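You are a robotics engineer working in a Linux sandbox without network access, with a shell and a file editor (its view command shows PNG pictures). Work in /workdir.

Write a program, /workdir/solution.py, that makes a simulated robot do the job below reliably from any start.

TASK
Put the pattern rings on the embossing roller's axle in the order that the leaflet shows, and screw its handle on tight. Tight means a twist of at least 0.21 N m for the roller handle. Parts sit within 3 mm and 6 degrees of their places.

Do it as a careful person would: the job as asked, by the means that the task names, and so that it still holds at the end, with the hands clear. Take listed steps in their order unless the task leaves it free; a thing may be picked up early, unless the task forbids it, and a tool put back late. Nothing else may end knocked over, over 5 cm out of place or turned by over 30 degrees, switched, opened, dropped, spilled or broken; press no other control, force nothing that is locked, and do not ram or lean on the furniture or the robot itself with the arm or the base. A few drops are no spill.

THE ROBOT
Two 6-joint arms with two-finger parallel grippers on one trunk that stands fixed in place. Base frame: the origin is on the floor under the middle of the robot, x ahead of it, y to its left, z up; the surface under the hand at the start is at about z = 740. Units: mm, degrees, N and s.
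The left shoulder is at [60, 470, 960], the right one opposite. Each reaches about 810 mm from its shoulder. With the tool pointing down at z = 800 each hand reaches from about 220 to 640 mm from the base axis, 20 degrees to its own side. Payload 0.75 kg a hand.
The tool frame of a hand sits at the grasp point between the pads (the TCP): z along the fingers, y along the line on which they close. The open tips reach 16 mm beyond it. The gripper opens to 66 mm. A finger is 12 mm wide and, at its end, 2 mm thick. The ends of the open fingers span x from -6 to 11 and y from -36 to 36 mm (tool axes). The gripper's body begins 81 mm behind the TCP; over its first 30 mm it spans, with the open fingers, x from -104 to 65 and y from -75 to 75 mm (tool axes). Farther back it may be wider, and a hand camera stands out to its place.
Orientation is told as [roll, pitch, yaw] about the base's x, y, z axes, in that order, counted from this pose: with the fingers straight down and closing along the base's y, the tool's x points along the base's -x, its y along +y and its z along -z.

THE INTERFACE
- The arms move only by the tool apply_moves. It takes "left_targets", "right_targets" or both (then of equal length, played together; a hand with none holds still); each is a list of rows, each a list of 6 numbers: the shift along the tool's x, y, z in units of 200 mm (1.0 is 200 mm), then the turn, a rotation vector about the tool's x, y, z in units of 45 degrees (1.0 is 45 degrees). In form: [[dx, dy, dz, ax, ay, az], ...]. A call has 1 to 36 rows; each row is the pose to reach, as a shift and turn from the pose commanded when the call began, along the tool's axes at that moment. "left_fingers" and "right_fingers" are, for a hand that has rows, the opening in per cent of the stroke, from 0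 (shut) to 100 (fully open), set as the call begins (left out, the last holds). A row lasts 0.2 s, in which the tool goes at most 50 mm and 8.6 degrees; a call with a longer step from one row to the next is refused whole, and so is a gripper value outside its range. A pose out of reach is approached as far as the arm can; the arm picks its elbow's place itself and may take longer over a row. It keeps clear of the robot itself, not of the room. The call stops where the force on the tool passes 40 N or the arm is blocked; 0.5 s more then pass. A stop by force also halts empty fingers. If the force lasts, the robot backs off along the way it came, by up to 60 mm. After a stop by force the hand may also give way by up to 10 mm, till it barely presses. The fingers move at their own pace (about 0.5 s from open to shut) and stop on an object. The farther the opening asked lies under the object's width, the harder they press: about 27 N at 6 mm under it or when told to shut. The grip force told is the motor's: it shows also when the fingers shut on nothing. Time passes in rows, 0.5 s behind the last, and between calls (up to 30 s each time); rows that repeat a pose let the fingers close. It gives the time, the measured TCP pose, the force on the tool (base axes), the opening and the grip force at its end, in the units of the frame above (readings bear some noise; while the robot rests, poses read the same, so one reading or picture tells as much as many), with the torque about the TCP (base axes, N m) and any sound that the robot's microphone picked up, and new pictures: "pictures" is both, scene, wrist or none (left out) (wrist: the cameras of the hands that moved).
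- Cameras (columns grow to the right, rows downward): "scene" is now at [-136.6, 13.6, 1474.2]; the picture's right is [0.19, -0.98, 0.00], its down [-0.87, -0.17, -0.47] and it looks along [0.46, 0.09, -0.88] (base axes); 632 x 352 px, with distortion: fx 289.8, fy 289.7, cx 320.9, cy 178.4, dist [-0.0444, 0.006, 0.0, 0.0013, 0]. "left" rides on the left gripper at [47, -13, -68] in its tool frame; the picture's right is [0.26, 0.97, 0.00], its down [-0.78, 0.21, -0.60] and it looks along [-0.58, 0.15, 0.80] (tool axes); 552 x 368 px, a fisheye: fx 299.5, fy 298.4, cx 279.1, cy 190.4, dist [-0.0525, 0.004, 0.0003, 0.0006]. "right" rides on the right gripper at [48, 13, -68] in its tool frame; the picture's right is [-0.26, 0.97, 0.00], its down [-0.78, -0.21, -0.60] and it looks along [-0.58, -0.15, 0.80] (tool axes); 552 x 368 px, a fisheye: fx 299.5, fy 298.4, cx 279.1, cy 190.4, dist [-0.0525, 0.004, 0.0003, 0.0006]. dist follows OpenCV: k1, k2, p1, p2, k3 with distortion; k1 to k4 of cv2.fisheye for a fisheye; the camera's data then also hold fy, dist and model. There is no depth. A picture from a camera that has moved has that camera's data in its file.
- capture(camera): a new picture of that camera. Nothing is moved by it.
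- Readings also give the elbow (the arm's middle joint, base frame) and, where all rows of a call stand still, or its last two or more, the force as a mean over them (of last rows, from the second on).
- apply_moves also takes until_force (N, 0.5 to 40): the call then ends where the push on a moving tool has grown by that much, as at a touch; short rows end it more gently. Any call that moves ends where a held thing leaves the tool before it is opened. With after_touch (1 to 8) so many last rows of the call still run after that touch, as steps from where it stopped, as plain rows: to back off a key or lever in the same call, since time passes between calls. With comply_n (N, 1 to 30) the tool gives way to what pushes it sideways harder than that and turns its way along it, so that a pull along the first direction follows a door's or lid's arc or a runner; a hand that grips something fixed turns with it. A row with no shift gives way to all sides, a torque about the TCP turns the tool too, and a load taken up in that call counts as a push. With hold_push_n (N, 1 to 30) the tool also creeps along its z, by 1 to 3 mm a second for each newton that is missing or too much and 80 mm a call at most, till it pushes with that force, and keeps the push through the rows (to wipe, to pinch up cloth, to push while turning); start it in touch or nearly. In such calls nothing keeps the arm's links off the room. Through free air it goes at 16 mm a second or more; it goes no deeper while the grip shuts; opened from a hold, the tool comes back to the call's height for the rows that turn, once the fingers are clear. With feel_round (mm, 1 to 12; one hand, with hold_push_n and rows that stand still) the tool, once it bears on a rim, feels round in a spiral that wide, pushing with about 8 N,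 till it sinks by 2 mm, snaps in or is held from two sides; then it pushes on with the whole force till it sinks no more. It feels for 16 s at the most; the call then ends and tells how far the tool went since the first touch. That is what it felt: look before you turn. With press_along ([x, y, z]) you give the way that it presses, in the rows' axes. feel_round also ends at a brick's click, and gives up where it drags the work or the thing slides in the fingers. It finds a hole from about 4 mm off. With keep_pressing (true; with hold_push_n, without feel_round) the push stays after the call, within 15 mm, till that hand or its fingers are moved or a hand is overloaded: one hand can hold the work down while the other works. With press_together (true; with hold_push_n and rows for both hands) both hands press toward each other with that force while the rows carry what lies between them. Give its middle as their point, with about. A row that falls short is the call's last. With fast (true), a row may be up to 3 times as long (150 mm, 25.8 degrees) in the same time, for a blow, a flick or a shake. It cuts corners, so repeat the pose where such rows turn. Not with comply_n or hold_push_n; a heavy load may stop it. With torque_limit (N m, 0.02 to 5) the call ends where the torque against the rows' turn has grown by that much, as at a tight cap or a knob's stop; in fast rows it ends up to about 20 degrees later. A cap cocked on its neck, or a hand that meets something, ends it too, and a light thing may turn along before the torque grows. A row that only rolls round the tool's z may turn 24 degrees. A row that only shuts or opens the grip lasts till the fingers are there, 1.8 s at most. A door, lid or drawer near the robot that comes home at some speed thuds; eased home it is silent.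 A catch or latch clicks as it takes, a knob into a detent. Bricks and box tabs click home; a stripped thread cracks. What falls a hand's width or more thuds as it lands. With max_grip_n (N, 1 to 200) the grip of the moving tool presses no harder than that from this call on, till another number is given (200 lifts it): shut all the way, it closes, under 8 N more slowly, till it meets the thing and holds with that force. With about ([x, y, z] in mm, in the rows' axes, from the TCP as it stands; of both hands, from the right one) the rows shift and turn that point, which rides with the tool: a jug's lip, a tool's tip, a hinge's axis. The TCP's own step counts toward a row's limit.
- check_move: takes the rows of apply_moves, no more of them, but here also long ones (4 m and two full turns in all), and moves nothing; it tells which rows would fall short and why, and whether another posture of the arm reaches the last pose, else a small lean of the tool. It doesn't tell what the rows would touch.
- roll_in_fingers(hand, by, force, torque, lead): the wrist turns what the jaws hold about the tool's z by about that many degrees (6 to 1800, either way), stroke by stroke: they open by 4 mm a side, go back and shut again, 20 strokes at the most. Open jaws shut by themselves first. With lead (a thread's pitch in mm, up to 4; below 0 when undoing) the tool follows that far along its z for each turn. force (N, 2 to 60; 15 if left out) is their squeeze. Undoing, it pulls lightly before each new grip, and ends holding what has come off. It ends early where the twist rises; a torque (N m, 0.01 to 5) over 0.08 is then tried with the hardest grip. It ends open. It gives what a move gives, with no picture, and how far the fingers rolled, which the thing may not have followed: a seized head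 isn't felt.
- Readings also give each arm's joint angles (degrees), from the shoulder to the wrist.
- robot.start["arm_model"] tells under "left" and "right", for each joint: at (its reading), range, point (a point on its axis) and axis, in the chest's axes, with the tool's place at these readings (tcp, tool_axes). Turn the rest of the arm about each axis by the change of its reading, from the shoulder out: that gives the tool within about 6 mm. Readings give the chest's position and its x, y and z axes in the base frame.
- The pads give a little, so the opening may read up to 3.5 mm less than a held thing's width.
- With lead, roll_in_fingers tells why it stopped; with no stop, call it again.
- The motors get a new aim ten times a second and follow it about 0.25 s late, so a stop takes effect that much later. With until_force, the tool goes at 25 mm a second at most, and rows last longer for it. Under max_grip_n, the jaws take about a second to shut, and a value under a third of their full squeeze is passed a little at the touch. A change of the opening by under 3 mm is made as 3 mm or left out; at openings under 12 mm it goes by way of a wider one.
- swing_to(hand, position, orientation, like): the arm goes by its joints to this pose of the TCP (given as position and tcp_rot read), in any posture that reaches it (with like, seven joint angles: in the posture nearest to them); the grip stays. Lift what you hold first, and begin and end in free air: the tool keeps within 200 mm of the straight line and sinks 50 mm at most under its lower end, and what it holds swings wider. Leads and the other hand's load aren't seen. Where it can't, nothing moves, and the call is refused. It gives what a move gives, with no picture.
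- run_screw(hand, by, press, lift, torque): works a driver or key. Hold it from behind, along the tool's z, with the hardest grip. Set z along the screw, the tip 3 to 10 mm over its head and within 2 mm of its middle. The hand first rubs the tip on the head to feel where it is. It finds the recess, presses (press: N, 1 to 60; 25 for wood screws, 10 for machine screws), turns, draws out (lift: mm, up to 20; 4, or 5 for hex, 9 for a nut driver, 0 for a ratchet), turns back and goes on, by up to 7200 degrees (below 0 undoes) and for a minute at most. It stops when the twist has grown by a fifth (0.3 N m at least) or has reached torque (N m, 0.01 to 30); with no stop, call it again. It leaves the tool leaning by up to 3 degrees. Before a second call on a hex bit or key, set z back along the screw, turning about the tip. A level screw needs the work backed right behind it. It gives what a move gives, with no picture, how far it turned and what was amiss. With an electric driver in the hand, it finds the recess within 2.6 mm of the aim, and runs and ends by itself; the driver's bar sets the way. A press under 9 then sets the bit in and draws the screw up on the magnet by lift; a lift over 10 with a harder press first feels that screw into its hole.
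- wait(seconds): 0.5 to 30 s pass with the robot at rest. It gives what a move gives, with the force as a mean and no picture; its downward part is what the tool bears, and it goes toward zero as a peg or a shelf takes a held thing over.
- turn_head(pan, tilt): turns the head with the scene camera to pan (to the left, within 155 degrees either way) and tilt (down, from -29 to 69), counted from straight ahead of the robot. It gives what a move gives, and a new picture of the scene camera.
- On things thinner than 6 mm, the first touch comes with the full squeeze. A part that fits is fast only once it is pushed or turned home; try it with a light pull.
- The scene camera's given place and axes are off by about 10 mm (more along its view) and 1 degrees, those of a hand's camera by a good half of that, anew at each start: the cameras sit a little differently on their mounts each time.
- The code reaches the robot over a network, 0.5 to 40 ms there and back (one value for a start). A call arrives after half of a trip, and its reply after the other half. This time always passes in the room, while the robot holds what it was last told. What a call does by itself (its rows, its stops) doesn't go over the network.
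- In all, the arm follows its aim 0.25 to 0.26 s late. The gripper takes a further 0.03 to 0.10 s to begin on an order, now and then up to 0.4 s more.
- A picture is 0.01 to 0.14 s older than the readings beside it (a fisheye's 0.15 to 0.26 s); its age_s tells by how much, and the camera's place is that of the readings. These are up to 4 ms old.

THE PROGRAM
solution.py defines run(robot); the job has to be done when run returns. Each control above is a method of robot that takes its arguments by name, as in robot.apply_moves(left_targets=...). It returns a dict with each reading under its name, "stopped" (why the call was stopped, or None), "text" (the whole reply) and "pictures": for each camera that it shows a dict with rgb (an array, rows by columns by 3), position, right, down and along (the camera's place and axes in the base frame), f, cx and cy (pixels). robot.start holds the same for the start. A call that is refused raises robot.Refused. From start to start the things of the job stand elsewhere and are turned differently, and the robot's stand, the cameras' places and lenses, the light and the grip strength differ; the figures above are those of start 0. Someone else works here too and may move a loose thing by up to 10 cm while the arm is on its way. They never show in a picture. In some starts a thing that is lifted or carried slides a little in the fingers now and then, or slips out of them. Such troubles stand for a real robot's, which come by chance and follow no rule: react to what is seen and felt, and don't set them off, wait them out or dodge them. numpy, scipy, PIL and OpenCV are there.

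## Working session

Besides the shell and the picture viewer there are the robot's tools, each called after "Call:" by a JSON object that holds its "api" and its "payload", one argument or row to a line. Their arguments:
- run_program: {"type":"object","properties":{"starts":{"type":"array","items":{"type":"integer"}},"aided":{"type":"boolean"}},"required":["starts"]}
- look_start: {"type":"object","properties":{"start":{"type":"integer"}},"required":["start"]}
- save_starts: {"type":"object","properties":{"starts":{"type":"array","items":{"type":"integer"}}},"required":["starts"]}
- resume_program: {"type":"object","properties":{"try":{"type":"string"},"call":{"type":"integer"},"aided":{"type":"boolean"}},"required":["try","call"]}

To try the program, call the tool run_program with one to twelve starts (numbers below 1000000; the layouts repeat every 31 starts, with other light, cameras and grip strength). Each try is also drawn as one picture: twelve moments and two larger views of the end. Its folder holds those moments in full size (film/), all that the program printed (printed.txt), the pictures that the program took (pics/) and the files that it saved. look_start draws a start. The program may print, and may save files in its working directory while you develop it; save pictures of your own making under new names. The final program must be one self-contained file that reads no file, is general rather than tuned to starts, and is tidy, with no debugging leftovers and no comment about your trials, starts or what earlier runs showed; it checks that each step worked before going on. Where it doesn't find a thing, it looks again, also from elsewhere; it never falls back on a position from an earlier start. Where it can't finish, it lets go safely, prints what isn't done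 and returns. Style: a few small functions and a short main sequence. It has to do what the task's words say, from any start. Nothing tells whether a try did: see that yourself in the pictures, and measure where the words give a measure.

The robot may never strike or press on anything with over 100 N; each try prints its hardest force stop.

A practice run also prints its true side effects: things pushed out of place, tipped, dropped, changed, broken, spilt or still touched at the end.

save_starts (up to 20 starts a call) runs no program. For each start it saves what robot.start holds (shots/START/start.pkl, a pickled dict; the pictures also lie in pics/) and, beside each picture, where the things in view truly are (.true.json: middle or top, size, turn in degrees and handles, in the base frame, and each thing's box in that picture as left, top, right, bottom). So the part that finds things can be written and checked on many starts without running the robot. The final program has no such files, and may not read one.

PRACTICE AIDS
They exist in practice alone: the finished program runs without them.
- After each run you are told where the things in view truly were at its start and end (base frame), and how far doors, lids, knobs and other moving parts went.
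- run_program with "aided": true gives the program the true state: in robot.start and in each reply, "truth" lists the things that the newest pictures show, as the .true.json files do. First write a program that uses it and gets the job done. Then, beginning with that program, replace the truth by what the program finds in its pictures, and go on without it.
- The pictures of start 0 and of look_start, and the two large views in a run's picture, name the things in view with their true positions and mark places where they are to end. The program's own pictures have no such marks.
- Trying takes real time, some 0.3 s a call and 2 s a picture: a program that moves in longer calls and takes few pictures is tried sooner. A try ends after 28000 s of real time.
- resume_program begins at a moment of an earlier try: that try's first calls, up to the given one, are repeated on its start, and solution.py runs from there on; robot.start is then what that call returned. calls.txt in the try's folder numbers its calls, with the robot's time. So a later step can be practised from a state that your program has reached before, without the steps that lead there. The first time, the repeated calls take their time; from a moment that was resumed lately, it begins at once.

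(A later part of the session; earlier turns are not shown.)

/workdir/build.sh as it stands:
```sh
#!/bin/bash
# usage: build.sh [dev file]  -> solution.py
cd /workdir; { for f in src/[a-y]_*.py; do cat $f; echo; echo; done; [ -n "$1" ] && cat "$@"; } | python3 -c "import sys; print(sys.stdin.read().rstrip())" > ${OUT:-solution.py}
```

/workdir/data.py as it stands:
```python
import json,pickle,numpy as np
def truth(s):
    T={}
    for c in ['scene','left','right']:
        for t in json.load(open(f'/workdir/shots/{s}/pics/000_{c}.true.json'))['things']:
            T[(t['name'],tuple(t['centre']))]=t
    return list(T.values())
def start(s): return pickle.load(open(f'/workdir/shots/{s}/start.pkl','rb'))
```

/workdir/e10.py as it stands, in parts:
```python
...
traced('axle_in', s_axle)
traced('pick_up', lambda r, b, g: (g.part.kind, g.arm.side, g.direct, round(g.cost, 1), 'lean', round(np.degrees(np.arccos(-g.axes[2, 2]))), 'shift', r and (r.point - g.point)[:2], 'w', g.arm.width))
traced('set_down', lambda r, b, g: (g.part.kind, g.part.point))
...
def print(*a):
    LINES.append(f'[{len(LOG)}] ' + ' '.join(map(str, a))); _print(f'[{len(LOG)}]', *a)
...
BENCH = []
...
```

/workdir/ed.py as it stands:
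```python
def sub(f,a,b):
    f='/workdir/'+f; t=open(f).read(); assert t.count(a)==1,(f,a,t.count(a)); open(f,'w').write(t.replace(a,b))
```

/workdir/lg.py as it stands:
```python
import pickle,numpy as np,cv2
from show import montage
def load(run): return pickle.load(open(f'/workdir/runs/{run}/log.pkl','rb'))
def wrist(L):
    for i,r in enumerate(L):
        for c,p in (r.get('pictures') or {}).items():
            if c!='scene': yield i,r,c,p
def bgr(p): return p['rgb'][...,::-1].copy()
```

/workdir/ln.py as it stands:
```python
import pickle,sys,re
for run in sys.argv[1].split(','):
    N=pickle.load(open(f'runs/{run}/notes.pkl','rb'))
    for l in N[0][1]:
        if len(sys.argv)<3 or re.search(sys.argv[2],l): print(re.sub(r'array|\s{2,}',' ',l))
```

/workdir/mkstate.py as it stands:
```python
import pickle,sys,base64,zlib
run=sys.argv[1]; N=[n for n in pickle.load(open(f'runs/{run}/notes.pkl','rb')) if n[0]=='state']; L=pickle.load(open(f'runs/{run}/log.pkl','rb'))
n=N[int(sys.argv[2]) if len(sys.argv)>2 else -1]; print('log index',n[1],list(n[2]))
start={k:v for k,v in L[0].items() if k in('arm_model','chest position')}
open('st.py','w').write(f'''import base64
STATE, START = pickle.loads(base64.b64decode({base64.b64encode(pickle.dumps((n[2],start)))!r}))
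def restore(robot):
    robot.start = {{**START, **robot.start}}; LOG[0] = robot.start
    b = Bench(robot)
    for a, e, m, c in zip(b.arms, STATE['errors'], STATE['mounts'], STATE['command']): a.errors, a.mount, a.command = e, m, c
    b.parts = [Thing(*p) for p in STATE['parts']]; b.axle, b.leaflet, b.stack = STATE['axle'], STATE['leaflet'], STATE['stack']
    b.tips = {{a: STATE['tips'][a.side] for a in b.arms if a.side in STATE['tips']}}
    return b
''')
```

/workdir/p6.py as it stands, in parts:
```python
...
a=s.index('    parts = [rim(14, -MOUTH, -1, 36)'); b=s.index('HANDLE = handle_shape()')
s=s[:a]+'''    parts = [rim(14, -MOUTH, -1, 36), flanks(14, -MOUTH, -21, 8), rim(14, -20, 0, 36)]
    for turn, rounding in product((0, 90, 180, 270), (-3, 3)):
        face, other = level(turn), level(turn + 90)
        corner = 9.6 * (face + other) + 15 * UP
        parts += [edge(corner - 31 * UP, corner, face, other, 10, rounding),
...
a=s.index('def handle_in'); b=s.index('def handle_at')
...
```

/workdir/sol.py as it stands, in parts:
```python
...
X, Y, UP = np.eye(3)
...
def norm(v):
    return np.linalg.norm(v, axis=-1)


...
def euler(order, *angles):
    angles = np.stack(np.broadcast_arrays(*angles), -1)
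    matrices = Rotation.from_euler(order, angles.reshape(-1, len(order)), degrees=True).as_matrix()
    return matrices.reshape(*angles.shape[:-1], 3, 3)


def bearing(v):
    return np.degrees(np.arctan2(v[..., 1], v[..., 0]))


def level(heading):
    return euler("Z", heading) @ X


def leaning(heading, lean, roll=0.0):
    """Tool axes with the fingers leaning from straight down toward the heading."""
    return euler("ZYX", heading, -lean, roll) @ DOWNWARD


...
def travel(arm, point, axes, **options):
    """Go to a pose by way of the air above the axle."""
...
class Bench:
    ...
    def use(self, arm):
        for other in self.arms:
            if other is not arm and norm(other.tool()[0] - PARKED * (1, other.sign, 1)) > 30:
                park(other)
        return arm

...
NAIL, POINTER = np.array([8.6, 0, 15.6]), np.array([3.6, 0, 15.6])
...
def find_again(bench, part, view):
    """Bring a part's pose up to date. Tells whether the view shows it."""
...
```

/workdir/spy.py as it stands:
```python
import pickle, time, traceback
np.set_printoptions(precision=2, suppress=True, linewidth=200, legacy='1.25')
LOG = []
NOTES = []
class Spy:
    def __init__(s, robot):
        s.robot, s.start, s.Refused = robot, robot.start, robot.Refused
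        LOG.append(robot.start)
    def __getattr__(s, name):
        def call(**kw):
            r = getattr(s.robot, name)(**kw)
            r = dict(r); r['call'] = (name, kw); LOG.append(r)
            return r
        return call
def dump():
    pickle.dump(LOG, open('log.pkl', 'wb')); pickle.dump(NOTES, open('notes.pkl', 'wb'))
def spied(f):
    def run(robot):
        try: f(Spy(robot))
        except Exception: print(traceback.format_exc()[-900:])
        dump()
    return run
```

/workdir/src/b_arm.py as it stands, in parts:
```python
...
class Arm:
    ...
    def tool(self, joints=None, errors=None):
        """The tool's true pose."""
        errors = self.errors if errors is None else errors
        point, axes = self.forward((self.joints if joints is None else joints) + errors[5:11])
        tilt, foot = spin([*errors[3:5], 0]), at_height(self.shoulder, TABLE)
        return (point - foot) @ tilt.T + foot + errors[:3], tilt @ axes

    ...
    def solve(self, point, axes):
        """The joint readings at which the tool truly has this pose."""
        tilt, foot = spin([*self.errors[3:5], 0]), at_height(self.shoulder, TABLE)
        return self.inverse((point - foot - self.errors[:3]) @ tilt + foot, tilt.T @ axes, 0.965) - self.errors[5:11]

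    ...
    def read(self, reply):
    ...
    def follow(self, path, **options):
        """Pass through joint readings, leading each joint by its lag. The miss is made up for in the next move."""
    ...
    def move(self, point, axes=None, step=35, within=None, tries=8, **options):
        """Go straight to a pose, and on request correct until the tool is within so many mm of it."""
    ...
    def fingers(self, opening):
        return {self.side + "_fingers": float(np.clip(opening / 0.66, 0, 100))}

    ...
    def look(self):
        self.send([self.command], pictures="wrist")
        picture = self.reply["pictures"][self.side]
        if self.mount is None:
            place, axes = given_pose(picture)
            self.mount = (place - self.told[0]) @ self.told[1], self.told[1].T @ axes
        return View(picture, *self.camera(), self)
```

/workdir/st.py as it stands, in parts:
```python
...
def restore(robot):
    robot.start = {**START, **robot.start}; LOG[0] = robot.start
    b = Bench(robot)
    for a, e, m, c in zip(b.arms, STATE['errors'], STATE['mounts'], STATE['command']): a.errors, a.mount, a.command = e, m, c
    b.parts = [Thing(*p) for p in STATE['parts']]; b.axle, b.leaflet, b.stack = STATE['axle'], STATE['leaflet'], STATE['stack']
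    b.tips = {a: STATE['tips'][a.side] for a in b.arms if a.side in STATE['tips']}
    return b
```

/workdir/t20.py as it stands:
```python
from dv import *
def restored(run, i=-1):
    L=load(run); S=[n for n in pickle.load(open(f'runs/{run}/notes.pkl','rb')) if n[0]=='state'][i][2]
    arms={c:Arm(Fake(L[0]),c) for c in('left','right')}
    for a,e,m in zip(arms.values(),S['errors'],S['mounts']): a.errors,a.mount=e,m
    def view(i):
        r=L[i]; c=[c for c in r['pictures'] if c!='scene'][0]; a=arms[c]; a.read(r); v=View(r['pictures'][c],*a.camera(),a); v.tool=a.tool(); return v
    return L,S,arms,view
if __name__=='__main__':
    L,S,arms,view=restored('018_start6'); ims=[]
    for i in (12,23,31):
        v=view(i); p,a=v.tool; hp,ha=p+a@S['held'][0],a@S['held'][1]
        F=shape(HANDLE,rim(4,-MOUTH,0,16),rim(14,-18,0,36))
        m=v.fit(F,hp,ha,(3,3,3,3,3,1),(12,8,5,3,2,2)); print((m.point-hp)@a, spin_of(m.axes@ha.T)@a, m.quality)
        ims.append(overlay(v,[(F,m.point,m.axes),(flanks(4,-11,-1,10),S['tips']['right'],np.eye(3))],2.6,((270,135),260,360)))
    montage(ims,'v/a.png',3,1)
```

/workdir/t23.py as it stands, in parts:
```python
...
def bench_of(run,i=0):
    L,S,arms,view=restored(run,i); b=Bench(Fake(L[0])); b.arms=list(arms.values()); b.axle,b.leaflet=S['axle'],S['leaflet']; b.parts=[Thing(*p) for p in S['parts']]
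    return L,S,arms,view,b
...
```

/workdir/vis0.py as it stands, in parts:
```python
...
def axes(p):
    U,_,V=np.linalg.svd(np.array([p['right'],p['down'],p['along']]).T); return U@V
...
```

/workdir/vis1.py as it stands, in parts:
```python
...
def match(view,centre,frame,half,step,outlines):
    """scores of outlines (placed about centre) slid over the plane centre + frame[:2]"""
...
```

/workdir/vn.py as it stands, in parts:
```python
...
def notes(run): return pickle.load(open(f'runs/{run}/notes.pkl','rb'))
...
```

```bash
cd /workdir; sed -i 's/round(np.degrees(np.arccos(-g.axes\[2, 2\])))/round(np.degrees(np.arccos(min(1, -g.axes[2, 2]))))/' e10.py; python3 ln.py 031_start64 'draw|Trying|set_down|pick_up|seated'; echo; python3 ln.py 031_start89 | tail -32
```

```text
[33-40] draw_out ('yellow',  ([619.28, -19.07, 749. ]))
[49-57] pick_up ('grey', 'left', True, -7.9, 'lean', 35, 'shift',  ([ 0.42, -2.76]), 'w', 54.9)
[73-81] pick_up ('black', 'left', True, -8.7, 'lean', 35, 'shift',  ([-0.06, -0.26]), 'w', 35.0)
[96-106] pick_up ('yellow', 'left', True, -8.3, 'lean', 35, 'shift',  ([1.12, 0.42]), 'w', 48.0)
[122-130] pick_up ('pink', 'left', True, -8.2, 'lean', 35, 'shift',  ([ 2.22, -0.18]), 'w', 46.8)
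[145-153] pick_up ('blue', 'left', True, -8.1, 'lean', 30, 'shift',  ([0.48, 0.76]), 'w', 49.0)
[168-177] pick_up ('green', 'left', True, -8.7, 'lean', 35, 'shift',  ([0.6 , 0.05]), 'w', 46.2)
[201-208] pick_up ('blue', 'right', True, -7.3, 'lean', 45, 'shift',  ([-0.91, 0.9 ]), 'w', 47.7)
[223-232] pick_up ('pink', 'left', True, -8.1, 'lean', 35, 'shift',  ([ 2.15, -0.66]), 'w', 46.8)
[247-252] pick_up ('yellow', 'right', True, -7.9, 'lean', 45, 'shift', None, 'w', 60.5)
[252-260] draw_out ('yellow',  ([603.46, -18.77, 749. ]))
[261-265] pick_up ('yellow', 'right', True, -7.9, 'lean', 45, 'shift', None, 'w', 60.5)
[265-273] draw_out ('yellow',  ([615.04, -18.77, 749. ]))
[274-278] pick_up ('yellow', 'right', True, -7.9, 'lean', 45, 'shift', None, 'w', 60.5)
[278-286] draw_out ('yellow',  ([616.33, -19.26, 749. ]))
[286] Trying again: the yellow part cannot be brought to the axle
[329-338] draw_out ('yellow',  ([604.8 , -19.34, 749. ]))
[339-343] pick_up ('yellow', 'right', True, -7.9, 'lean', 45, 'shift', None, 'w', 60.5)
[343-351] draw_out ('yellow',  ([616.93, -19.28, 749. ]))
[352-356] pick_up ('yellow', 'right', True, -7.6, 'lean', 45, 'shift', None, 'w', 60.5)
[356-364] draw_out ('yellow',  ([616.07, -18.86, 749. ]))
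[365-369] pick_up ('yellow', 'right', True, -7.6, 'lean', 45, 'shift', None, 'w', 60.8)
[369] Trying again: the yellow part cannot be brought to the axle
[411-419] draw_out ('yellow',  ([633.68, -33.08, 749. ]))
[420-424] pick_up ('yellow', 'right', True, -7.8, 'lean', 45, 'shift', None, 'w', 60.5)
[424-433] draw_out ('yellow',  ([610.72, 23.91, 749. ]))
[433-441] draw_out ('yellow',  ([609.69, -18.15, 749. ]))
[442-451] pick_up ('yellow', 'right', True, -7.7, 'lean', 45, 'shift',  ([1.64, 2.08]), 'w', 48.7)
[465-474] pick_up ('black', 'left', True, -8.7, 'lean', 35, 'shift',  ([ 1.73, -0.55]), 'w', 34.4)
[486-496] pick_up ('grey', 'right', True, -6.8, 'lean', 45, 'shift',  ([-3.47, 1.24]), 'w', 54.9)
[508-516] pick_up ('handle', 'right', False, -1.0, 'lean', 0, 'shift',  ([0.21, 0.65]), 'w', 25.1)
[516-523] set_down ('handle',  ([340. , 10. , 753.52]))
[524-533] pick_up ('handle', 'left', True, -9.0, 'lean', 0, 'shift',  ([-3.1 , 0.14]), 'w', 25.1)
[634-634] seated (True, [0, 0, 0, 14, 18, 19, 20, 20, 20, 20])

[236-239] dab ('pink',  ([0., 0., 0.]), -9.0)
[245-245] ring_at ('pink', ( ([-0.06, 0.12, -0.81]),  ([-0.04, -0.25]), 0.59, 'pink'))
[245-245] on_stack True
[246-256] pick_up ('yellow', 'left', True, -7.5, 'lean', 35, 'shift',  ([-0.18, 0.89]), 'w', 48.6)
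[259-259] ring_at ('yellow', ( ([0.58, 0. , 0.84]),  ([0.11, 0.46]), 0.52, 'yellow'))
[259-259] axle_in (1,  ([0.03, 0.03]))
[259-261] dab ('yellow',  ([0., 0., 0.]), -8.3)
[266-266] ring_at ('yellow', ( ([ 0.03, 0.07, -0.16]),  ([-0.06, 1.16]), 0.53, 'yellow'))
[266-266] on_stack True
[267-272] pick_up ('black', 'right', True, -7.6, 'lean', 35, 'shift', None, 'w', 46.8)
[273-282] pick_up ('black', 'left', True, -7.9, 'lean', 35, 'shift',  ([3.43, 0.56]), 'w', 33.9)
[285-285] ring_at ('black', ( ([ 3.54, 2.07, -1.1 ]),  ([-3.29, -0.52]), 0.42, 'black'))
[285-285] axle_in (1,  ([0.02, 0.02]))
[285-289] dab ('black',  ([0., 0., 0.]), -6.5)
[294-294] ring_at ('black', ( ([ 0.02, 0.03, -0.18]),  ([-1.4 , 2.16]), 0.41, 'black'))
[294-294] on_stack True
[295-306] pick_up ('grey', 'right', True, -7.9, 'lean', 35, 'shift',  ([-1.85, -0.82]), 'w', 54.5)
[309-309] ring_at ('grey', ( ([-0.74, -0.81, -0.02]),  ([-0.11, 0.15]), 0.5, 'grey'))
[309-309] axle_in (1,  ([-0.16, 0.24]))
[309-311] dab ('grey',  ([0., 0., 0.]), -8.8)
[315-315] ring_at ('grey', ( ([-0.04, 0.03, -0.9 ]),  ([-0.29, -0.28]), 0.48, 'grey'))
[315-315] on_stack True
[324] Trying again: the right hand was stopped: stopped in row 4 (right hand): the held thing left the tool; the commanded pose is now the measured one
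[360-367] draw_out ('handle',  ([ 538.42, -132.51, 753.66]))
[376] Trying again: the hand met something on its way down
[412-421] pick_up ('handle', 'right', True, -9.0, 'lean', 0, 'shift',  ([ 0.49, -0.73]), 'w', 25.0)
[426-426] handle_at ( ([ 1.57, 0.46, -0.02]),  ([ 0.2 , 0.97, -0. ]), 0.73)
[434-434] axle_in (3,  ([-0.48, -0.2 ]))
[434-434] handle_at ( ([1.48, 0.48, 0.49]),  ([ 0.21, 1.21, -0. ]), 0.72)
[434-446] dab ('handle',  ([-1.5, -0. , 0. ]), -7.6)
[521-521] seated (True, [0, 0, 8, 14, 18, 18, 16, 15, 14, 14])
[521] The rings are on the axle and the handle is tight.
```

```bash
cd /workdir; cat t15.py t25.py; python3 t15.py 031_start64 right 251 266; python3 t25.py 031_start64:251 031_start64:254 031_start64:259 031_start64:264 031_start64:267 031_start64:272
```

```text
from dv import *
L=load(sys.argv[1]); a,b=int(sys.argv[3]),int(sys.argv[4])
for i,c,q,r in commands(L,sys.argv[2]):
    if a<=i<=b:
        s=sys.argv[2]; print(i,len(r['call'][1].get(s+'_targets',[])),np.array(r[s+'_position']).round(1),'q',q.round(1),'lag',(c-q).round(2),'F',np.array(r[s+'_wrist_force']).round(0), r['stopped'] or '')
from t23 import *
ims=[]
for a in sys.argv[1:]:
    run,i=a.split(':'); i=int(i); L=load(run)
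    while not L[i].get('pictures'): i-=1
    r=L[i]; c=list(r['pictures'])[0]; im=r['pictures'][c]['rgb'][...,::-1].copy(); cv2.putText(im,f'{run} {i} {c}',(3,15),0,.5,(0,0,255),1); ims.append(im)
montage(ims,'v/a.png',3,1)
251 1 [611.8 -18.9 792.1] q [39.3 62.5 49.3 -0.7 23.6  0.1] lag [ 0.02 -0.33 -0.77 -0.34 -0.43  0.44] F [-7. -6.  4.] 
252 10 [611.1 -20.6 996.9] q [39.5 52.4 29.3 -1.2 53.8  0.7] lag [-0.1   0.3  -2.7   0.15  0.92 -0.21] F [-11.  -7.  -3.] 
253 4 [590.   14.  996.2] q [ 40.1  53.9  27.5  10.7  52.8 -15.2] lag [-0.05  0.41 -2.58  0.24  0.79 -0.03] F [-4. -4.  1.] 
254 9 [594.1  17.1 795.6] q [ 39.9  64.9  44.9  21.1  25.4 -28.1] lag [-0.17 -0.41 -0.83  0.74 -0.13 -0.74] F [-9. -6.  3.] 
255 1 [594.3  17.4 795.4] q [ 39.9  65.   44.6  21.4  25.6 -28.5] lag [-0.12 -0.58 -0.51  0.42 -0.36 -0.37] F [-10.  -7.   2.] 
256 2 [593.3  17.  768.9] q [ 39.9  68.1  43.6  22.8  24.  -30.1] lag [-0.15 -0.5  -0.69  0.88 -0.46 -0.73] F [-9. -7.  5.] 
257 19 [584.1 -31.3 756.1] q [ 36.4  60.5  62.5  47.8  16.4 -57.9] lag [-0.1  -2.37 -0.08  0.2  -0.34 -0.14] F [10.  5. -7.] 
258 4 [583.7 -33.6 789.8] q [ 36.3  55.9  64.8  43.   17.9 -53.1] lag [ 0.04 -2.11 -0.9  -1.95  0.45  2.15] F [ 7.  4. -7.] 
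259 1 [583.7 -33.6 789.9] q [ 36.3  55.9  64.8  43.   17.9 -53. ] lag [ 0.04 -2.1  -0.9  -1.93  0.44  2.13] F [ 8.  5. -6.] 
261 9 [584.  -35.  996.2] q [ 36.3  40.5  52.7  17.6  42.6 -24.6] lag [ 0.16 -2.28 -1.09 -0.57  0.01  0.62] F [ 2.  0. -4.] 
262 4 [ 597.3  -20.7 1000.1] q [40.1 47.3 38.3 -1.  49.9  0.5] lag [ 0.12 -0.68 -0.44 -0.24 -0.38  0.51] F [-9. -9. -2.] 
263 10 [597.2 -21.  789.5] q [40.  59.6 55.5 -1.  20.7  0.6] lag [-0.01 -0.57 -0.59 -0.28 -0.77  0.3 ] F [-8. -7.  4.] 
264 1 [597.3 -20.9 789.6] q [40.  59.7 55.4 -1.  20.7  0.6] lag [-0.02 -0.6  -0.52 -0.28 -0.82  0.3 ] F [-8. -6.  4.] 
265 10 [599.7 -22.2 997.1] q [40.  48.1 37.3 -1.3 50.6  0.8] lag [ 0.01 -1.08 -0.03 -0.   -0.37  0.07] F [-11.  -9.  -4.] 
266 4 [591.5  13.5 999.4] q [ 39.9  54.4  26.   10.6  53.6 -14.9] lag [-0.18 -0.62 -0.56  0.36 -0.41 -0.37] F [-11.  -7.  -1.] 
```

View /workdir/v/a.png

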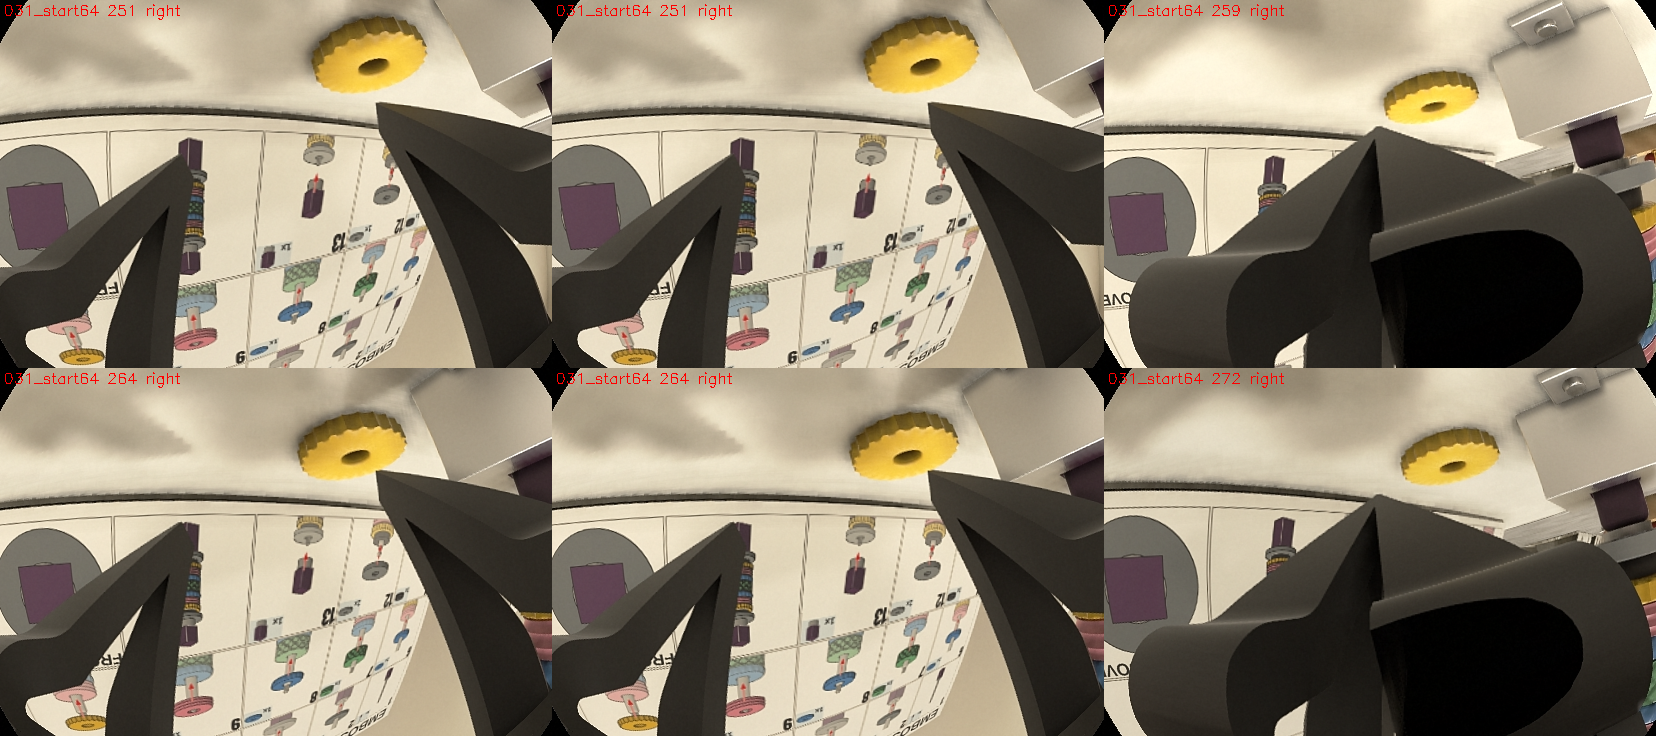

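```bash
cd /workdir; cat > t40.py <<'E'
from t23 import *
import re
for run in sys.argv[1:]:
    L,S,arms,view,b=bench_of(run,0); N=pickle.load(open(f'runs/{run}/notes.pkl','rb'))
    for l in N[0][1]:
        m=re.match(r'\[(\d+)-(\d+)\] draw_out',l)
        if not m: continue
        i,j=map(int,m.groups()); ks=[k for k in range(i,j) if any(len(v)>=19 for n,v in L[k]['call'][1].items() if n.endswith('targets'))]
        if not ks: print(l); continue
        k=ks[-1]; side=[n for n in L[k]['call'][1] if n.endswith('targets')][0][:-8]; a=arms[side]
        a.read(L[k-1]); p0,ax=a.tool(); a.read(L[k]); p1,_=a.tool(); h=bearing(ax[:,2])
        print(run,k,side,l.split("('")[1][:6],'tip',(p0+ax@POINTER).round(1),'->',(p1+ax@POINTER).round(1),'head',round(h),'lean',round(np.degrees(np.arccos(-ax[2,2]))),'xz,yz',ax[2,:2].round(2),'F',np.round(L[k][side+'_wrist_force']),re.sub(r'array|\s{2,}',' ',l.split('array')[-1]))
E
python3 t40.py 031_start64 031_start85 031_start86 031_start89 031_start3 031_start4; cat runs/03[0]*/printed.txt runs/029*/printed.txt | grep moved
```

```text
031_start64 37 right yellow tip [602.5  22.6 757.5] -> [609.7 -27.8 744.5] head 52 lean 50 xz,yz [-0.77 -0.  ] F [ 4.  2. -5.] ([619.28, -19.07, 749. ]))
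031_start64 257 right yellow tip [602.8  22.  757.8] -> [593.8 -27.5 744.4] head 52 lean 47 xz,yz [-0.73 -0.  ] F [10.  5. -7.] ([603.46, -18.77, 749. ]))
031_start64 270 right yellow tip [602.3  21.3 758.6] -> [605.4 -27.5 744.2] head 52 lean 48 xz,yz [-0.74  0.  ] F [10.  6. -7.] ([615.04, -18.77, 749. ]))
031_start64 283 right yellow tip [601.8  20.8 757.8] -> [606.7 -28.  744.4] head 47 lean 48 xz,yz [-0.74  0.  ] F [ 9.  6. -6.] ([616.33, -19.26, 749. ]))
031_start64 335 right yellow tip [603.9  21.7 757.1] -> [595.2 -28.1 745.3] head 52 lean 50 xz,yz [-0.77 -0.  ] F [ 8.  6. -8.] ([604.8 , -19.34, 749. ]))
031_start64 348 right yellow tip [603.5  21.  757.2] -> [607.3 -28.  744.3] head 47 lean 47 xz,yz [-0.74 -0.  ] F [10.  6. -7.] ([616.93, -19.28, 749. ]))
031_start64 361 right yellow tip [603.5  21.5 757.6] -> [606.4 -27.6 744.1] head 47 lean 47 xz,yz [-0.74 -0.  ] F [ 9.  6. -6.] ([616.07, -18.86, 749. ]))
031_start64 416 right yellow tip [604.   20.6 758.9] -> [624.1 -41.8 744.4] head 47 lean 50 xz,yz [-0.77 -0.  ] F [ 5.  4. -7.] ([633.68, -33.08, 749. ]))
031_start64 430 right yellow tip [603.   20.4 756.8] -> [608.6 -29.8 744.6] head 47 lean 47 xz,yz [-0.73  0.  ] F [ 9.  6. -6.] ([610.72, 23.91, 749. ]))
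031_start64 438 right yellow tip [613.9  28.7 759.4] -> [612.5 -16.2 751.3] head 52 lean 55 xz,yz [-0.82 -0.  ] F [ 6.  6. -5.] ([609.69, -18.15, 749. ]))
031_start85 39 left black' tip [508.2   9.8 756.5] -> [519.3  53.9 748.5] head -95 lean 23 xz,yz [-0.38  0.  ] F [12. -9. -2.] ([518.96, 54.41, 750. ]))
031_start86 41 right blue', tip [502.9 -50.4 757.3] -> [529.8 -88.8 745.2] head 104 lean 20 xz,yz [-0.34  0.  ] F [-9. -6.  2.] ([ 556.07, -110.96, 750. ]))
031_start89 37 right handle tip [533.2 -53.8 773.3] -> [524.  -96.3 769. ] head 76 lean 20 xz,yz [-0.34 -0.  ] F [9. 6. 0.] ([524.48, -91.93, 753.66]))
031_start89 364 right handle tip [546.1 -92.7 772.8] -> [ 537.6 -136.1  769.2] head 53 lean 20 xz,yz [-0.34 -0.  ] F [ 8.  6. -1.] ([ 538.42, -132.51, 753.66]))
031_start3 37 right yellow tip [575.5 -16.5 755.6] -> [590.  -62.1 748.7] head 61 lean 33 xz,yz [-0.54 -0.  ] F [12.  9. -4.] ([587.85, -62.32, 749. ]))
031_start4 40 right grey', tip [561.4 -79.5 754.6] -> [ 575.2 -125.4  747.7] head 88 lean 20 xz,yz [-0.3  -0.17] F [14.  7. -4.] ([ 574.4 , -126.45, 749. ]))
[10] 0 0 10 22 True moved [14. 11.  0.] [20. 22.  0.] [ 5.4 -5.3  1.2] [ -7.  -18.9   1.2]
[19] 0 0 10 22 True moved [ -8. -19.   0.] [-19. -23.  -0.] [ 5.  -4.3  1.3] [17.7  4.8  1.5]
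[28] 0 0 20 22 True moved [17.  9.  0.] [20. 22.  0.] [ 9.7 -9.7  1. ] [ -6.  -27.3   1.1]
[37] 0 5 10 22 True moved [ -9. -18.   0.] [-20. -23.  -0.] [ 6.5 -5.5  1. ] [18.4  7.4  1. ]
[47] 30 0 10 22 True moved [14. 14.  0.] [20. 23.  0.] [ 6.1 -4.7  0.8] [ -4.9 -19.7   0.7]
[57] 90 0 10 22 True moved [ -8. -20.   0.] [-20. -23.  -0.] [ 4.4 -3.3  0.4] [17.3  2.8  0.5]
[66] 0 0 10 5 True moved [13.  7.  0.] [20. 22.  0.] [ 3.8 -3.8  1.3] [ -8.6 -20.8   1.1]
[76] 0 0 4 22 True moved [-12. -20.   0.] [-20. -22.  -0.] [ 1.6 -0.8  1.3] [9.4 2.  1.5]
```

```bash
cd /workdir; python3 mkstate.py 031_start64 0; cat > e21.py <<'E'
def near(arm, p):
    t = min([t for t in arm.reply['truth'] if 'ring' in t['name'] or 'handle' in t['name']], key=lambda t: norm(t['centre'] - p)); return np.array(t['centre'])
@spied
def run(robot):
    b = restore(robot); BENCH.append(b)
    part = min(b.parts, key=lambda p: norm(p.point[:2] - (612, 33))); arm = b.use(b.arms[1])
    for roll, back, press, lean, turn in ((0, 13, 4, 48, 10), (0, 13, 10, 48, 10), (0, 9, 7, 52, 10), (60, 13, 7, 48, 10), (0, 13, 7, 42, 0), (0, 13, 15, 48, 10)):
        h = bearing(part.point - arm.shoulder); axes = leaning(h + turn, lean) @ euler('Z', roll); way = np.array([0, -20, 0])
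        def pt(): return part.point - back * level(h) - axes @ POINTER + abs(axes[2]) @ (5, 2, 0) * UP
        travel(arm, pt() + 30 * UP, axes, **arm.fingers(0)); ok = find_again(b, part, arm.look()); before = near(arm, part.point); point = pt()
        arm.move(point + 5 * UP, axes, within=1.5); arm.follow([arm.solve(point - press * UP, axes)]); z = arm.tool()[0] - point; arm.look(); mid = near(arm, part.point)
        arm.follow(list(arm.solve(point - press * UP + np.linspace(0, way, 8), axes))); z2 = arm.tool()[0] - point; arm.look()
        after = near(arm, part.point)
        print(roll, back, press, lean, ok, (part.point - before).round(1), 'moved', mid - before, after - before, z.round(1), z2.round(1), arm.joints.round())
        if norm(after - before) > 3:
            arm.follow(list(arm.solve(point - press * UP + np.linspace(way, -0.3 * way, 8), axes)))
        arm.move(arm.tool()[0] + 30 * UP, axes); find_again(b, part, arm.look())
E
./build.sh spy.py e10.py st.py e21.py
```

```text
log index 32 ['errors', 'mounts', 'command', 'parts', 'axle', 'leaflet', 'tips', 'stack']
```

Call:
{"api": "resume_program", "payload": {
  "try": "031_start64",
  "call": 32,
  "aided": true
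}}

```text
start 64: the program ran to its end; ended at 186 s after 85 calls; force stops 0; side effects: none; picture: runs/032_start64/film.png
truly, at the start (base frame, mm): guide ring middle [335.0, 230.0, 744.0], turned 3.0 degrees; spacer ring middle [454.0, 26.0, 745.0], turned -38.0 degrees; fluted ring middle [612.0, 33.0, 744.0], turned 95.0 degrees; ribbed ring middle [328.0, 71.0, 747.0], turned -81.0 degrees; beaded ring middle [587.0, 265.0, 745.0], turned -21.0 degrees; quilted ring middle [569.0, 164.0, 751.0], turned -80.0 degrees; beaded ring middle [594.0, -84.0, 745.0], turned 64.0 degrees; ribbed ring middle [496.0, 250.0, 747.0], turned 166.0 degrees; fluted ring middle [414.0, 147.0, 744.0], turned -162.0 degrees; spacer ring middle [463.0, -92.0, 745.0], turned -27.0 degrees; guide ring middle [701.0, -226.0, 744.0], turned 16.0 degrees; roller handle middle [377.0, -175.0, 754.0], turned -10.0 degrees; roller axle middle [540.0, 60.0, 845.0], turned -90.0 degrees; pink macaron box inner wall middle [462.0, -338.0, 741.0], turned to 0.0 degrees (shut 90.0, open 0.0); pink macaron box right front ear middle [366.0, -391.0, 741.0], turned to -0.0 degrees (shut 90.0, open 0.0); pink macaron box wall top middle [462.0, -365.0, 741.0], turned to -0.0 degrees (shut 90.0, open 0.0)
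truly, at the end (base frame, mm): guide ring middle [335.0, 230.0, 744.0], turned 3.0 degrees; spacer ring middle [454.0, 26.0, 745.0], turned -38.0 degrees; fluted ring middle [620.0, 46.0, 744.0], turned 88.0 degrees; ribbed ring middle [328.0, 71.0, 747.0], turned -81.0 degrees; beaded ring middle [587.0, 265.0, 745.0], turned -21.0 degrees; quilted ring middle [569.0, 164.0, 751.0], turned -80.0 degrees; beaded ring middle [594.0, -84.0, 745.0], turned 64.0 degrees; ribbed ring middle [496.0, 250.0, 747.0], turned 166.0 degrees; fluted ring middle [414.0, 147.0, 744.0], turned -162.0 degrees; spacer ring middle [463.0, -92.0, 745.0], turned -27.0 degrees; guide ring middle [701.0, -226.0, 744.0], turned 16.0 degrees; roller handle middle [377.0, -175.0, 754.0], turned -10.0 degrees; roller axle middle [540.0, 60.0, 845.0], turned -90.0 degrees; leaflet middle [773.0, 50.0, 873.0], turned -93.0 degrees; sugar rose middle [392.0, 510.0, 781.0], turned -90.0 degrees; heart topper middle [444.0, 535.0, 796.0], turned -90.0 degrees
truly, parts that move: pink macaron box inner wall turns from 90 (shut) to 0 (open) degrees: 0 at the start, 0 to 0 on the way, 0 at the end; pink macaron box right front ear turns from 90 (shut) to 0 (open) degrees: -0 at the start, -0 to -0 on the way, -0 at the end; pink macaron box wall top turns from 90 (shut) to 0 (open) degrees: -0 at the start, -0 to -0 on the way, -0 at the end; pink macaron box right side turns from 90 (shut) to 0 (open) degrees: -0 at the start, -0 to -0 on the way, -0 at the end; pink macaron box front wall turns from 90 (shut) to 0 (open) degrees: -0 at the start, -0 to -0 on the way, -0 at the end
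[11] 0 13 4 48 True [ 0.2 -2.1  5. ] moved [0. 0. 0.] [0. 0. 0.] [0.5 0.  0.4] [  0.  -20.8  -8.1] [ 38.  66.  51.  33.  20. -42.]
[22] 0 13 10 48 True [-0.1 -2.2  5. ] moved [0. 0. 0.] [ 0. -1.  0.] [3.5 2.  0.4] [ -2.5 -16.7  -8.6] [ 39.  66.  52.  35.  19. -43.]
[33] 0 9 7 52 True [ 0.2 -1.4  5. ] moved [0. 0. 0.] [1. 1. 0.] [2.9 0.9 0.3] [  1.4 -20.9  -5.9] [ 38.  66.  53.  50.  15. -59.]
[47] 60 13 7 48 True [-0.4 -1.   5. ] moved [0. 0. 0.] [-1. -5.  1.] [ 2.   1.6 -0.3] [  0.4 -18.   -2.8] [38. 66. 51. 33. 20. 19.]
[66] 0 13 7 42 True [ 0.2 -1.4  5. ] moved [0. 0. 0.] [0. 0. 0.] [ 7.1  6.6 69.6] [  4.1 -14.8  21.1] [42. 70. 34.  1. 32. -2.]
[84] 0 13 15 48 True [-0.6 -2.2  5. ] moved [0. 0. 0.] [0. 0. 0.] [12.1 11.1 55.5] [  1.3 -18.5  -8.7] [ 39.  70.  42.  29.  23. -37.]
```

```bash
cd /workdir; python3 - <<'E'
from ed import sub
sub('e21.py','((0, 13, 4, 48, 10), (0, 13, 10, 48, 10), (0, 9, 7, 52, 10), (60, 13, 7, 48, 10), (0, 13, 7, 42, 0), (0, 13, 15, 48, 10))','((90, 13, 7, 46, 10), (-90, 13, 7, 46, 10), (120, 13, 7, 46, 10), (180, 13, 7, 46, 10), (0, 13, 7, 44, 10))')
sub('e21.py','''        if norm(after - before) > 3:
            arm.follow(list(arm.solve(point - press * UP + np.linspace(way, -0.3 * way, 8), axes)))
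''','''        if norm(after - before) > 3:
            arm.follow(list(arm.solve(point - press * UP + np.linspace(way, 0.2 * way, 8), axes)))
''')
E
./build.sh spy.py e10.py st.py e21.py
```

```text
(no output)
```

Call:
{"api": "resume_program", "payload": {
  "try": "031_start64",
  "call": 32,
  "aided": true
}}

```text
start 64: the program ran to its end; ended at 181 s after 64 calls; force stops 0; side effects: none; picture: runs/033_start64/film.png
truly, at the start (base frame, mm): guide ring middle [335.0, 230.0, 744.0], turned 3.0 degrees; spacer ring middle [454.0, 26.0, 745.0], turned -38.0 degrees; fluted ring middle [612.0, 33.0, 744.0], turned 95.0 degrees; ribbed ring middle [328.0, 71.0, 747.0], turned -81.0 degrees; beaded ring middle [587.0, 265.0, 745.0], turned -21.0 degrees; quilted ring middle [569.0, 164.0, 751.0], turned -80.0 degrees; beaded ring middle [594.0, -84.0, 745.0], turned 64.0 degrees; ribbed ring middle [496.0, 250.0, 747.0], turned 166.0 degrees; fluted ring middle [414.0, 147.0, 744.0], turned -162.0 degrees; spacer ring middle [463.0, -92.0, 745.0], turned -27.0 degrees; guide ring middle [701.0, -226.0, 744.0], turned 16.0 degrees; roller handle middle [377.0, -175.0, 754.0], turned -10.0 degrees; roller axle middle [540.0, 60.0, 845.0], turned -90.0 degrees; pink macaron box inner wall middle [462.0, -338.0, 741.0], turned to 0.0 degrees (shut 90.0, open 0.0); pink macaron box right front ear middle [366.0, -391.0, 741.0], turned to -0.0 degrees (shut 90.0, open 0.0); pink macaron box wall top middle [462.0, -365.0, 741.0], turned to -0.0 degrees (shut 90.0, open 0.0)
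truly, at the end (base frame, mm): guide ring middle [335.0, 230.0, 744.0], turned 3.0 degrees; spacer ring middle [454.0, 26.0, 745.0], turned -38.0 degrees; fluted ring middle [617.0, 24.0, 744.0], turned 95.0 degrees; ribbed ring middle [328.0, 71.0, 747.0], turned -81.0 degrees; beaded ring middle [587.0, 265.0, 745.0], turned -21.0 degrees; quilted ring middle [569.0, 164.0, 751.0], turned -80.0 degrees; beaded ring middle [594.0, -84.0, 745.0], turned 64.0 degrees; ribbed ring middle [496.0, 250.0, 747.0], turned 166.0 degrees; fluted ring middle [414.0, 147.0, 744.0], turned -162.0 degrees; spacer ring middle [463.0, -92.0, 745.0], turned -27.0 degrees; roller handle middle [377.0, -175.0, 754.0], turned -10.0 degrees; roller axle middle [540.0, 60.0, 845.0], turned -90.0 degrees; leaflet middle [773.0, 50.0, 873.0], turned -93.0 degrees; sugar rose middle [392.0, 510.0, 781.0], turned -90.0 degrees; heart topper middle [444.0, 535.0, 796.0], turned -90.0 degrees; sugar rose middle [392.0, 560.0, 781.0], turned -90.0 degrees
truly, parts that move: pink macaron box inner wall turns from 90 (shut) to 0 (open) degrees: 0 at the start, 0 to 0 on the way, 0 at the end; pink macaron box right front ear turns from 90 (shut) to 0 (open) degrees: -0 at the start, -0 to -0 on the way, -0 at the end; pink macaron box wall top turns from 90 (shut) to 0 (open) degrees: -0 at the start, -0 to -0 on the way, -0 at the end
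[10] 90 13 7 46 True [ 0.3 -0.3  5. ] moved [0. 0. 0.] [ 0. -1.  0.] [1.  1.1 0.1] [  0.5 -20.5  -7.9] [38. 67. 48. 29. 22. 53.]
[22] -90 13 7 46 True [ 2.  -0.8  5. ] moved [0. 1. 0.] [1. 0. 0.] [ 2.   0.9 -0.7] [ -0.2 -20.8  -9. ] [  39.   67.   49.   27.   22. -126.]
[34] 120 13 7 46 True [0.3 0.7 5. ] moved [0. 0. 0.] [1. 0. 0.] [ 1.5  0.6 -0.2] [  0.1 -20.7  -9. ] [38. 67. 49. 28. 22. 83.]
[45] 180 13 7 46 True [ 1.4 -0.   5. ] moved [0. 0. 0.] [ 0. -1.  0.] [1.9 2.1 0.8] [ -2.  -16.   -5.4] [ 38.  67.  49.  28.  22. 143.]
[62] 0 13 7 44 True [ 0.  -1.2  5. ] moved [0. 0. 0.] [ -2. -10.   1.] [ 4.3  3.3 13.8] [ -1.9 -11.9   0.4] [ 39.  67.  45.  22.  26. -30.]
```

```bash
cd /workdir; python3 t15.py 032_start64 right 54 84 | cut -c1-150; python3 t15.py 033_start64 right 52 62| cut -c1-150; python3 - <<'E'
import pickle,glob,numpy as np
np.set_printoptions(precision=1,suppress=True,linewidth=200)
for f in sorted(glob.glob('runs/0[23]*/notes.pkl')):
    S=[n for n in pickle.load(open(f,'rb')) if n[0]=='state']
    if S and f.split('/')[1][:3] in('027','028','031'): print(f.split('/')[1],S[0][2]['errors'][0][:8],S[0][2]['errors'][1][:8])
E
```

```text
027_start31 [ 0.3  0.   0.1 -0.1  0.1  0.   0.2 -0.7] [-1.1 -0.8 -0.4 -0.   0.5  0.1 -0.3 -0.5]
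027_start33 [ 1.5 -1.   0.4 -0.1  0.1 -0.3 -0.  -0.3] [-0.9 -1.9  1.1  0.1  0.  -0.4 -0.2  0.5]
027_start43 [-4.9  0.8  0.9  0.3 -0.1  1.1 -0.   0.1] [ 3.7 -1.4  3.   0.2 -0.3 -0.6  0.6 -0.2]
027_start45 [ 2.9  1.2  0.1 -0.1  0.3 -0.7 -0.3 -0.2] [-3.4  0.3  1.2 -0.1  0.1  0.8  0.1 -0.3]
027_start55 [-0.7  0.3  0.  -0.  -0.3 -0.1  0.4 -0.1] [ 0.6 -1.8 -0.  -0.1  0.2 -0.5  0.2 -0.9]
027_start58 [-2.3 -1.3  0.9  0.1 -0.1  0.4  0.2 -0. ] [ 0.5  0.2  0.6  0.1 -0.3 -0.3  0.2  0.2]
028_start33 [ 1.6 -0.8  0.1 -0.   0.  -0.3 -0.1 -0.2] [-1.  -2.1  0.4  0.  -0.  -0.4 -0.2  0.4]
028_start54 [ 0.6  1.6  1.5 -0.   0.3 -0.5 -0.  -0.3] [ 1.   1.6  0.9 -0.  -0.1 -0.1 -0.1  0.4]
028_start58 [-2.3 -0.8  0.3 -0.  -0.2  0.4  0.3 -0.2] [ 0.5 -0.3  1.7  0.  -0.3 -0.3  0.3  0.1]
028_start61 [ 1.2 -1.4  0.8  0.1 -0.4  0.5  0.1  0.6] [-0.7  1.3  0.1  0.   0.2  0.8 -0.3  0.2]
031_start3 [-1.5  0.7 -0.2  0.   0.6 -0.7 -0.4 -0.3] [-0.5 -3.2 -0.5  0.1  0.2 -1.3 -0.1 -0.5]
031_start4 [ 0.9 -1.   0.6  0.   0.2  0.5 -0.1 -0.1] [ 1.6  1.2  1.5 -0.1 -0.7  0.6  0.6  0.3]
031_start64 [ 1.3  0.6  0.3 -0.   0.  -0.4  0.  -0.2] [ 1.2  0.4 -0.2  0.1 -0.  -0.3 -0.2  0.4]
031_start85 [ 0.9 -0.4  0.6 -0.1  0.2 -0.4 -0.1 -0.3] [-0.5 -0.3  1.5 -0.1 -0.1 -0.2  0.   0.2]
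031_start86 [-0.2  1.  -0.4  0.  -0.3 -0.   0.3 -0.2] [ 2.1 -1.3 -0.7  0.1  0.  -0.5  0.3 -0.8]
031_start89 [-2.1 -0.2  1.  -0.  -0.2  0.4  0.4 -0.2] [ 1.5  0.2  1.1  0.  -0.3 -0.2  0.2  0.2]
```

```bash
cd /workdir; python3 - <<'E'
from dv import *
for run,rng in (('032_start64',range(54,85)),('033_start64',range(52,63))):
    L=load(run)
    for i in rng:
        if i<len(L): r=L[i]; print(run[:3],i,len(r['call'][1].get('right_targets',[])),r['right_position'],np.delete(r['right_joint angles'],2),r['stopped'], [l[:230] for l in r['text'].split('\n') if 'reach' in l])
print(L[0]['arm_model']['right']['range'])
E
```

```text
032 54 3 [608.4, 35.5, 835.8] [42.8 70.6 25.1 -0.8 38.   0.4] None []
032 55 4 [604.6, 33.3, 821.2] [42.9 70.6 27.5 -0.8 36.7  0.6] None []
032 56 3 [605.9, 36.4, 830.3] [42.9 70.6 26.  -0.3 37.3  0. ] None []
032 57 4 [605.9, 36.8, 832.3] [42.9 70.6 25.6 -0.3 37.7  0. ] None []
032 58 4 [605.5, 35.1, 827.7] [42.9 70.6 26.2 -0.7 37.5  0.2] None []
032 59 4 [605.8, 35.5, 827.3] [42.9 70.6 26.4 -0.8 37.1  0.3] None []
032 60 3 [605.8, 35.6, 827.5] [42.9 70.6 26.4 -0.8 37.1  0.3] None []
032 61 3 [605.8, 35.6, 827.7] [42.9 70.6 26.4 -0.8 37.1  0.3] None []
032 62 2 [608.8, 38.3, 834.0] [42.9 70.6 26.  -0.8 35.9  0.4] None []
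032 63 1 [608.8, 38.3, 833.8] [42.9 70.6 26.  -0.8 35.8  0.4] None []
032 64 9 [605.8, 16.9, 785.6] [41.6 70.6 33.6  1.  32.1 -2.2] None []
032 65 1 [605.7, 16.9, 785.4] [41.6 70.6 33.6  1.  32.1 -2.2] None []
032 66 3 [607.6, 15.7, 812.0] [41.4 70.6 27.4  0.9 40.6 -1.8] None []
032 67 1 [607.7, 15.7, 812.5] [41.4 70.6 27.3  0.9 40.7 -1.8] None []
032 68 8 [588.9, -0.8, 994.9] [41.4 54.5 24.5  0.6 58.9 -1.4] None []
032 69 4 [589.6, 18.6, 989.4] [ 40.3  55.3  26.1  10.8  52.9 -15.2] None []
032 70 9 [601.3, 29.8, 794.5] [ 40.3  70.3  34.1  18.1  30.4 -24.8] None []
032 71 1 [601.3, 29.9, 794.6] [ 40.3  70.3  34.1  18.1  30.4 -24.8] None []
032 72 2 [607.0, 34.4, 802.1] [ 40.3  70.3  34.1  19.9  27.5 -26.5] None []
032 73 3 [606.9, 34.5, 802.0] [ 40.3  70.3  34.1  19.9  27.5 -26.5] None []
032 74 3 [605.6, 34.7, 803.6] [ 40.3  70.4  33.5  20.   28.6 -26.8] None []
032 75 3 [607.0, 34.8, 804.2] [ 40.3  70.6  33.   19.3  28.7 -26.1] None []
032 76 3 [605.2, 33.9, 798.1] [ 40.2  70.6  34.1  20.7  27.9 -27.5] None []
032 77 3 [606.1, 34.6, 800.9] [ 40.4  70.6  33.6  19.   28.  -25.8] None []
032 78 3 [606.8, 32.5, 799.3] [ 40.   70.6  33.9  20.6  28.  -27.4] None []
032 79 3 [605.4, 34.9, 800.3] [ 40.3  70.6  33.7  19.7  28.  -26.6] None []
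032 80 2 [612.4, 40.9, 819.1] [ 40.3  70.7  31.4  20.2  27.3 -26.7] None []
032 81 1 [613.1, 40.5, 819.9] [ 40.3  70.7  31.3  20.2  27.3 -26.8] None []
032 82 9 [601.4, 11.6, 755.0] [ 38.7  70.5  42.   28.6  22.8 -36.6] None []
032 83 1 [601.4, 11.6, 755.0] [ 38.7  70.5  42.1  28.6  22.8 -36.6] None []
032 84 3 [600.4, 10.1, 778.7] [ 38.7  67.3  43.3  24.9  25.4 -32.8] None []
033 52 2 [594.0, 16.7, 767.7] [ 40.1  70.4  37.2  16.2  31.  -23.2] None []
033 53 2 [597.5, 15.3, 771.9] [ 39.8  70.   37.6  16.9  30.2 -24.3] None []
033 54 2 [595.5, 16.4, 772.4] [ 40.   70.   37.3  16.3  31.1 -23.5] None []
033 55 2 [596.1, 16.8, 772.6] [ 40.   70.2  36.8  16.   31.2 -23.2] None []
033 56 2 [596.3, 16.4, 772.0] [ 39.9  70.3  36.8  16.2  31.1 -23.6] None []
033 57 2 [595.3, 15.5, 768.2] [ 39.9  70.3  37.4  16.4  30.6 -23.2] None []
033 58 2 [599.8, 19.5, 777.9] [ 39.9  70.3  36.2  16.6  30.2 -23.7] None []
033 59 1 [599.9, 19.5, 777.9] [ 39.9  70.4  36.2  16.6  30.2 -23.7] None []
033 60 9 [593.5, 4.6, 764.5] [ 39.   67.3  44.9  22.   26.  -30.2] None []
033 61 1 [593.5, 4.5, 764.5] [ 39.   67.3  44.9  22.   26.  -30.2] None []
033 62 9 [597.9, 11.0, 764.5] [ 39.4  70.   38.9  17.7  29.1 -25.2] None []
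[[-175.0, 175.0], [-104.0, 70.0], [0.0, 0.0], [2.0, 178.0], [-175.0, 175.0], [-105.0, 126.0], [-175.0, 175.0]]
```

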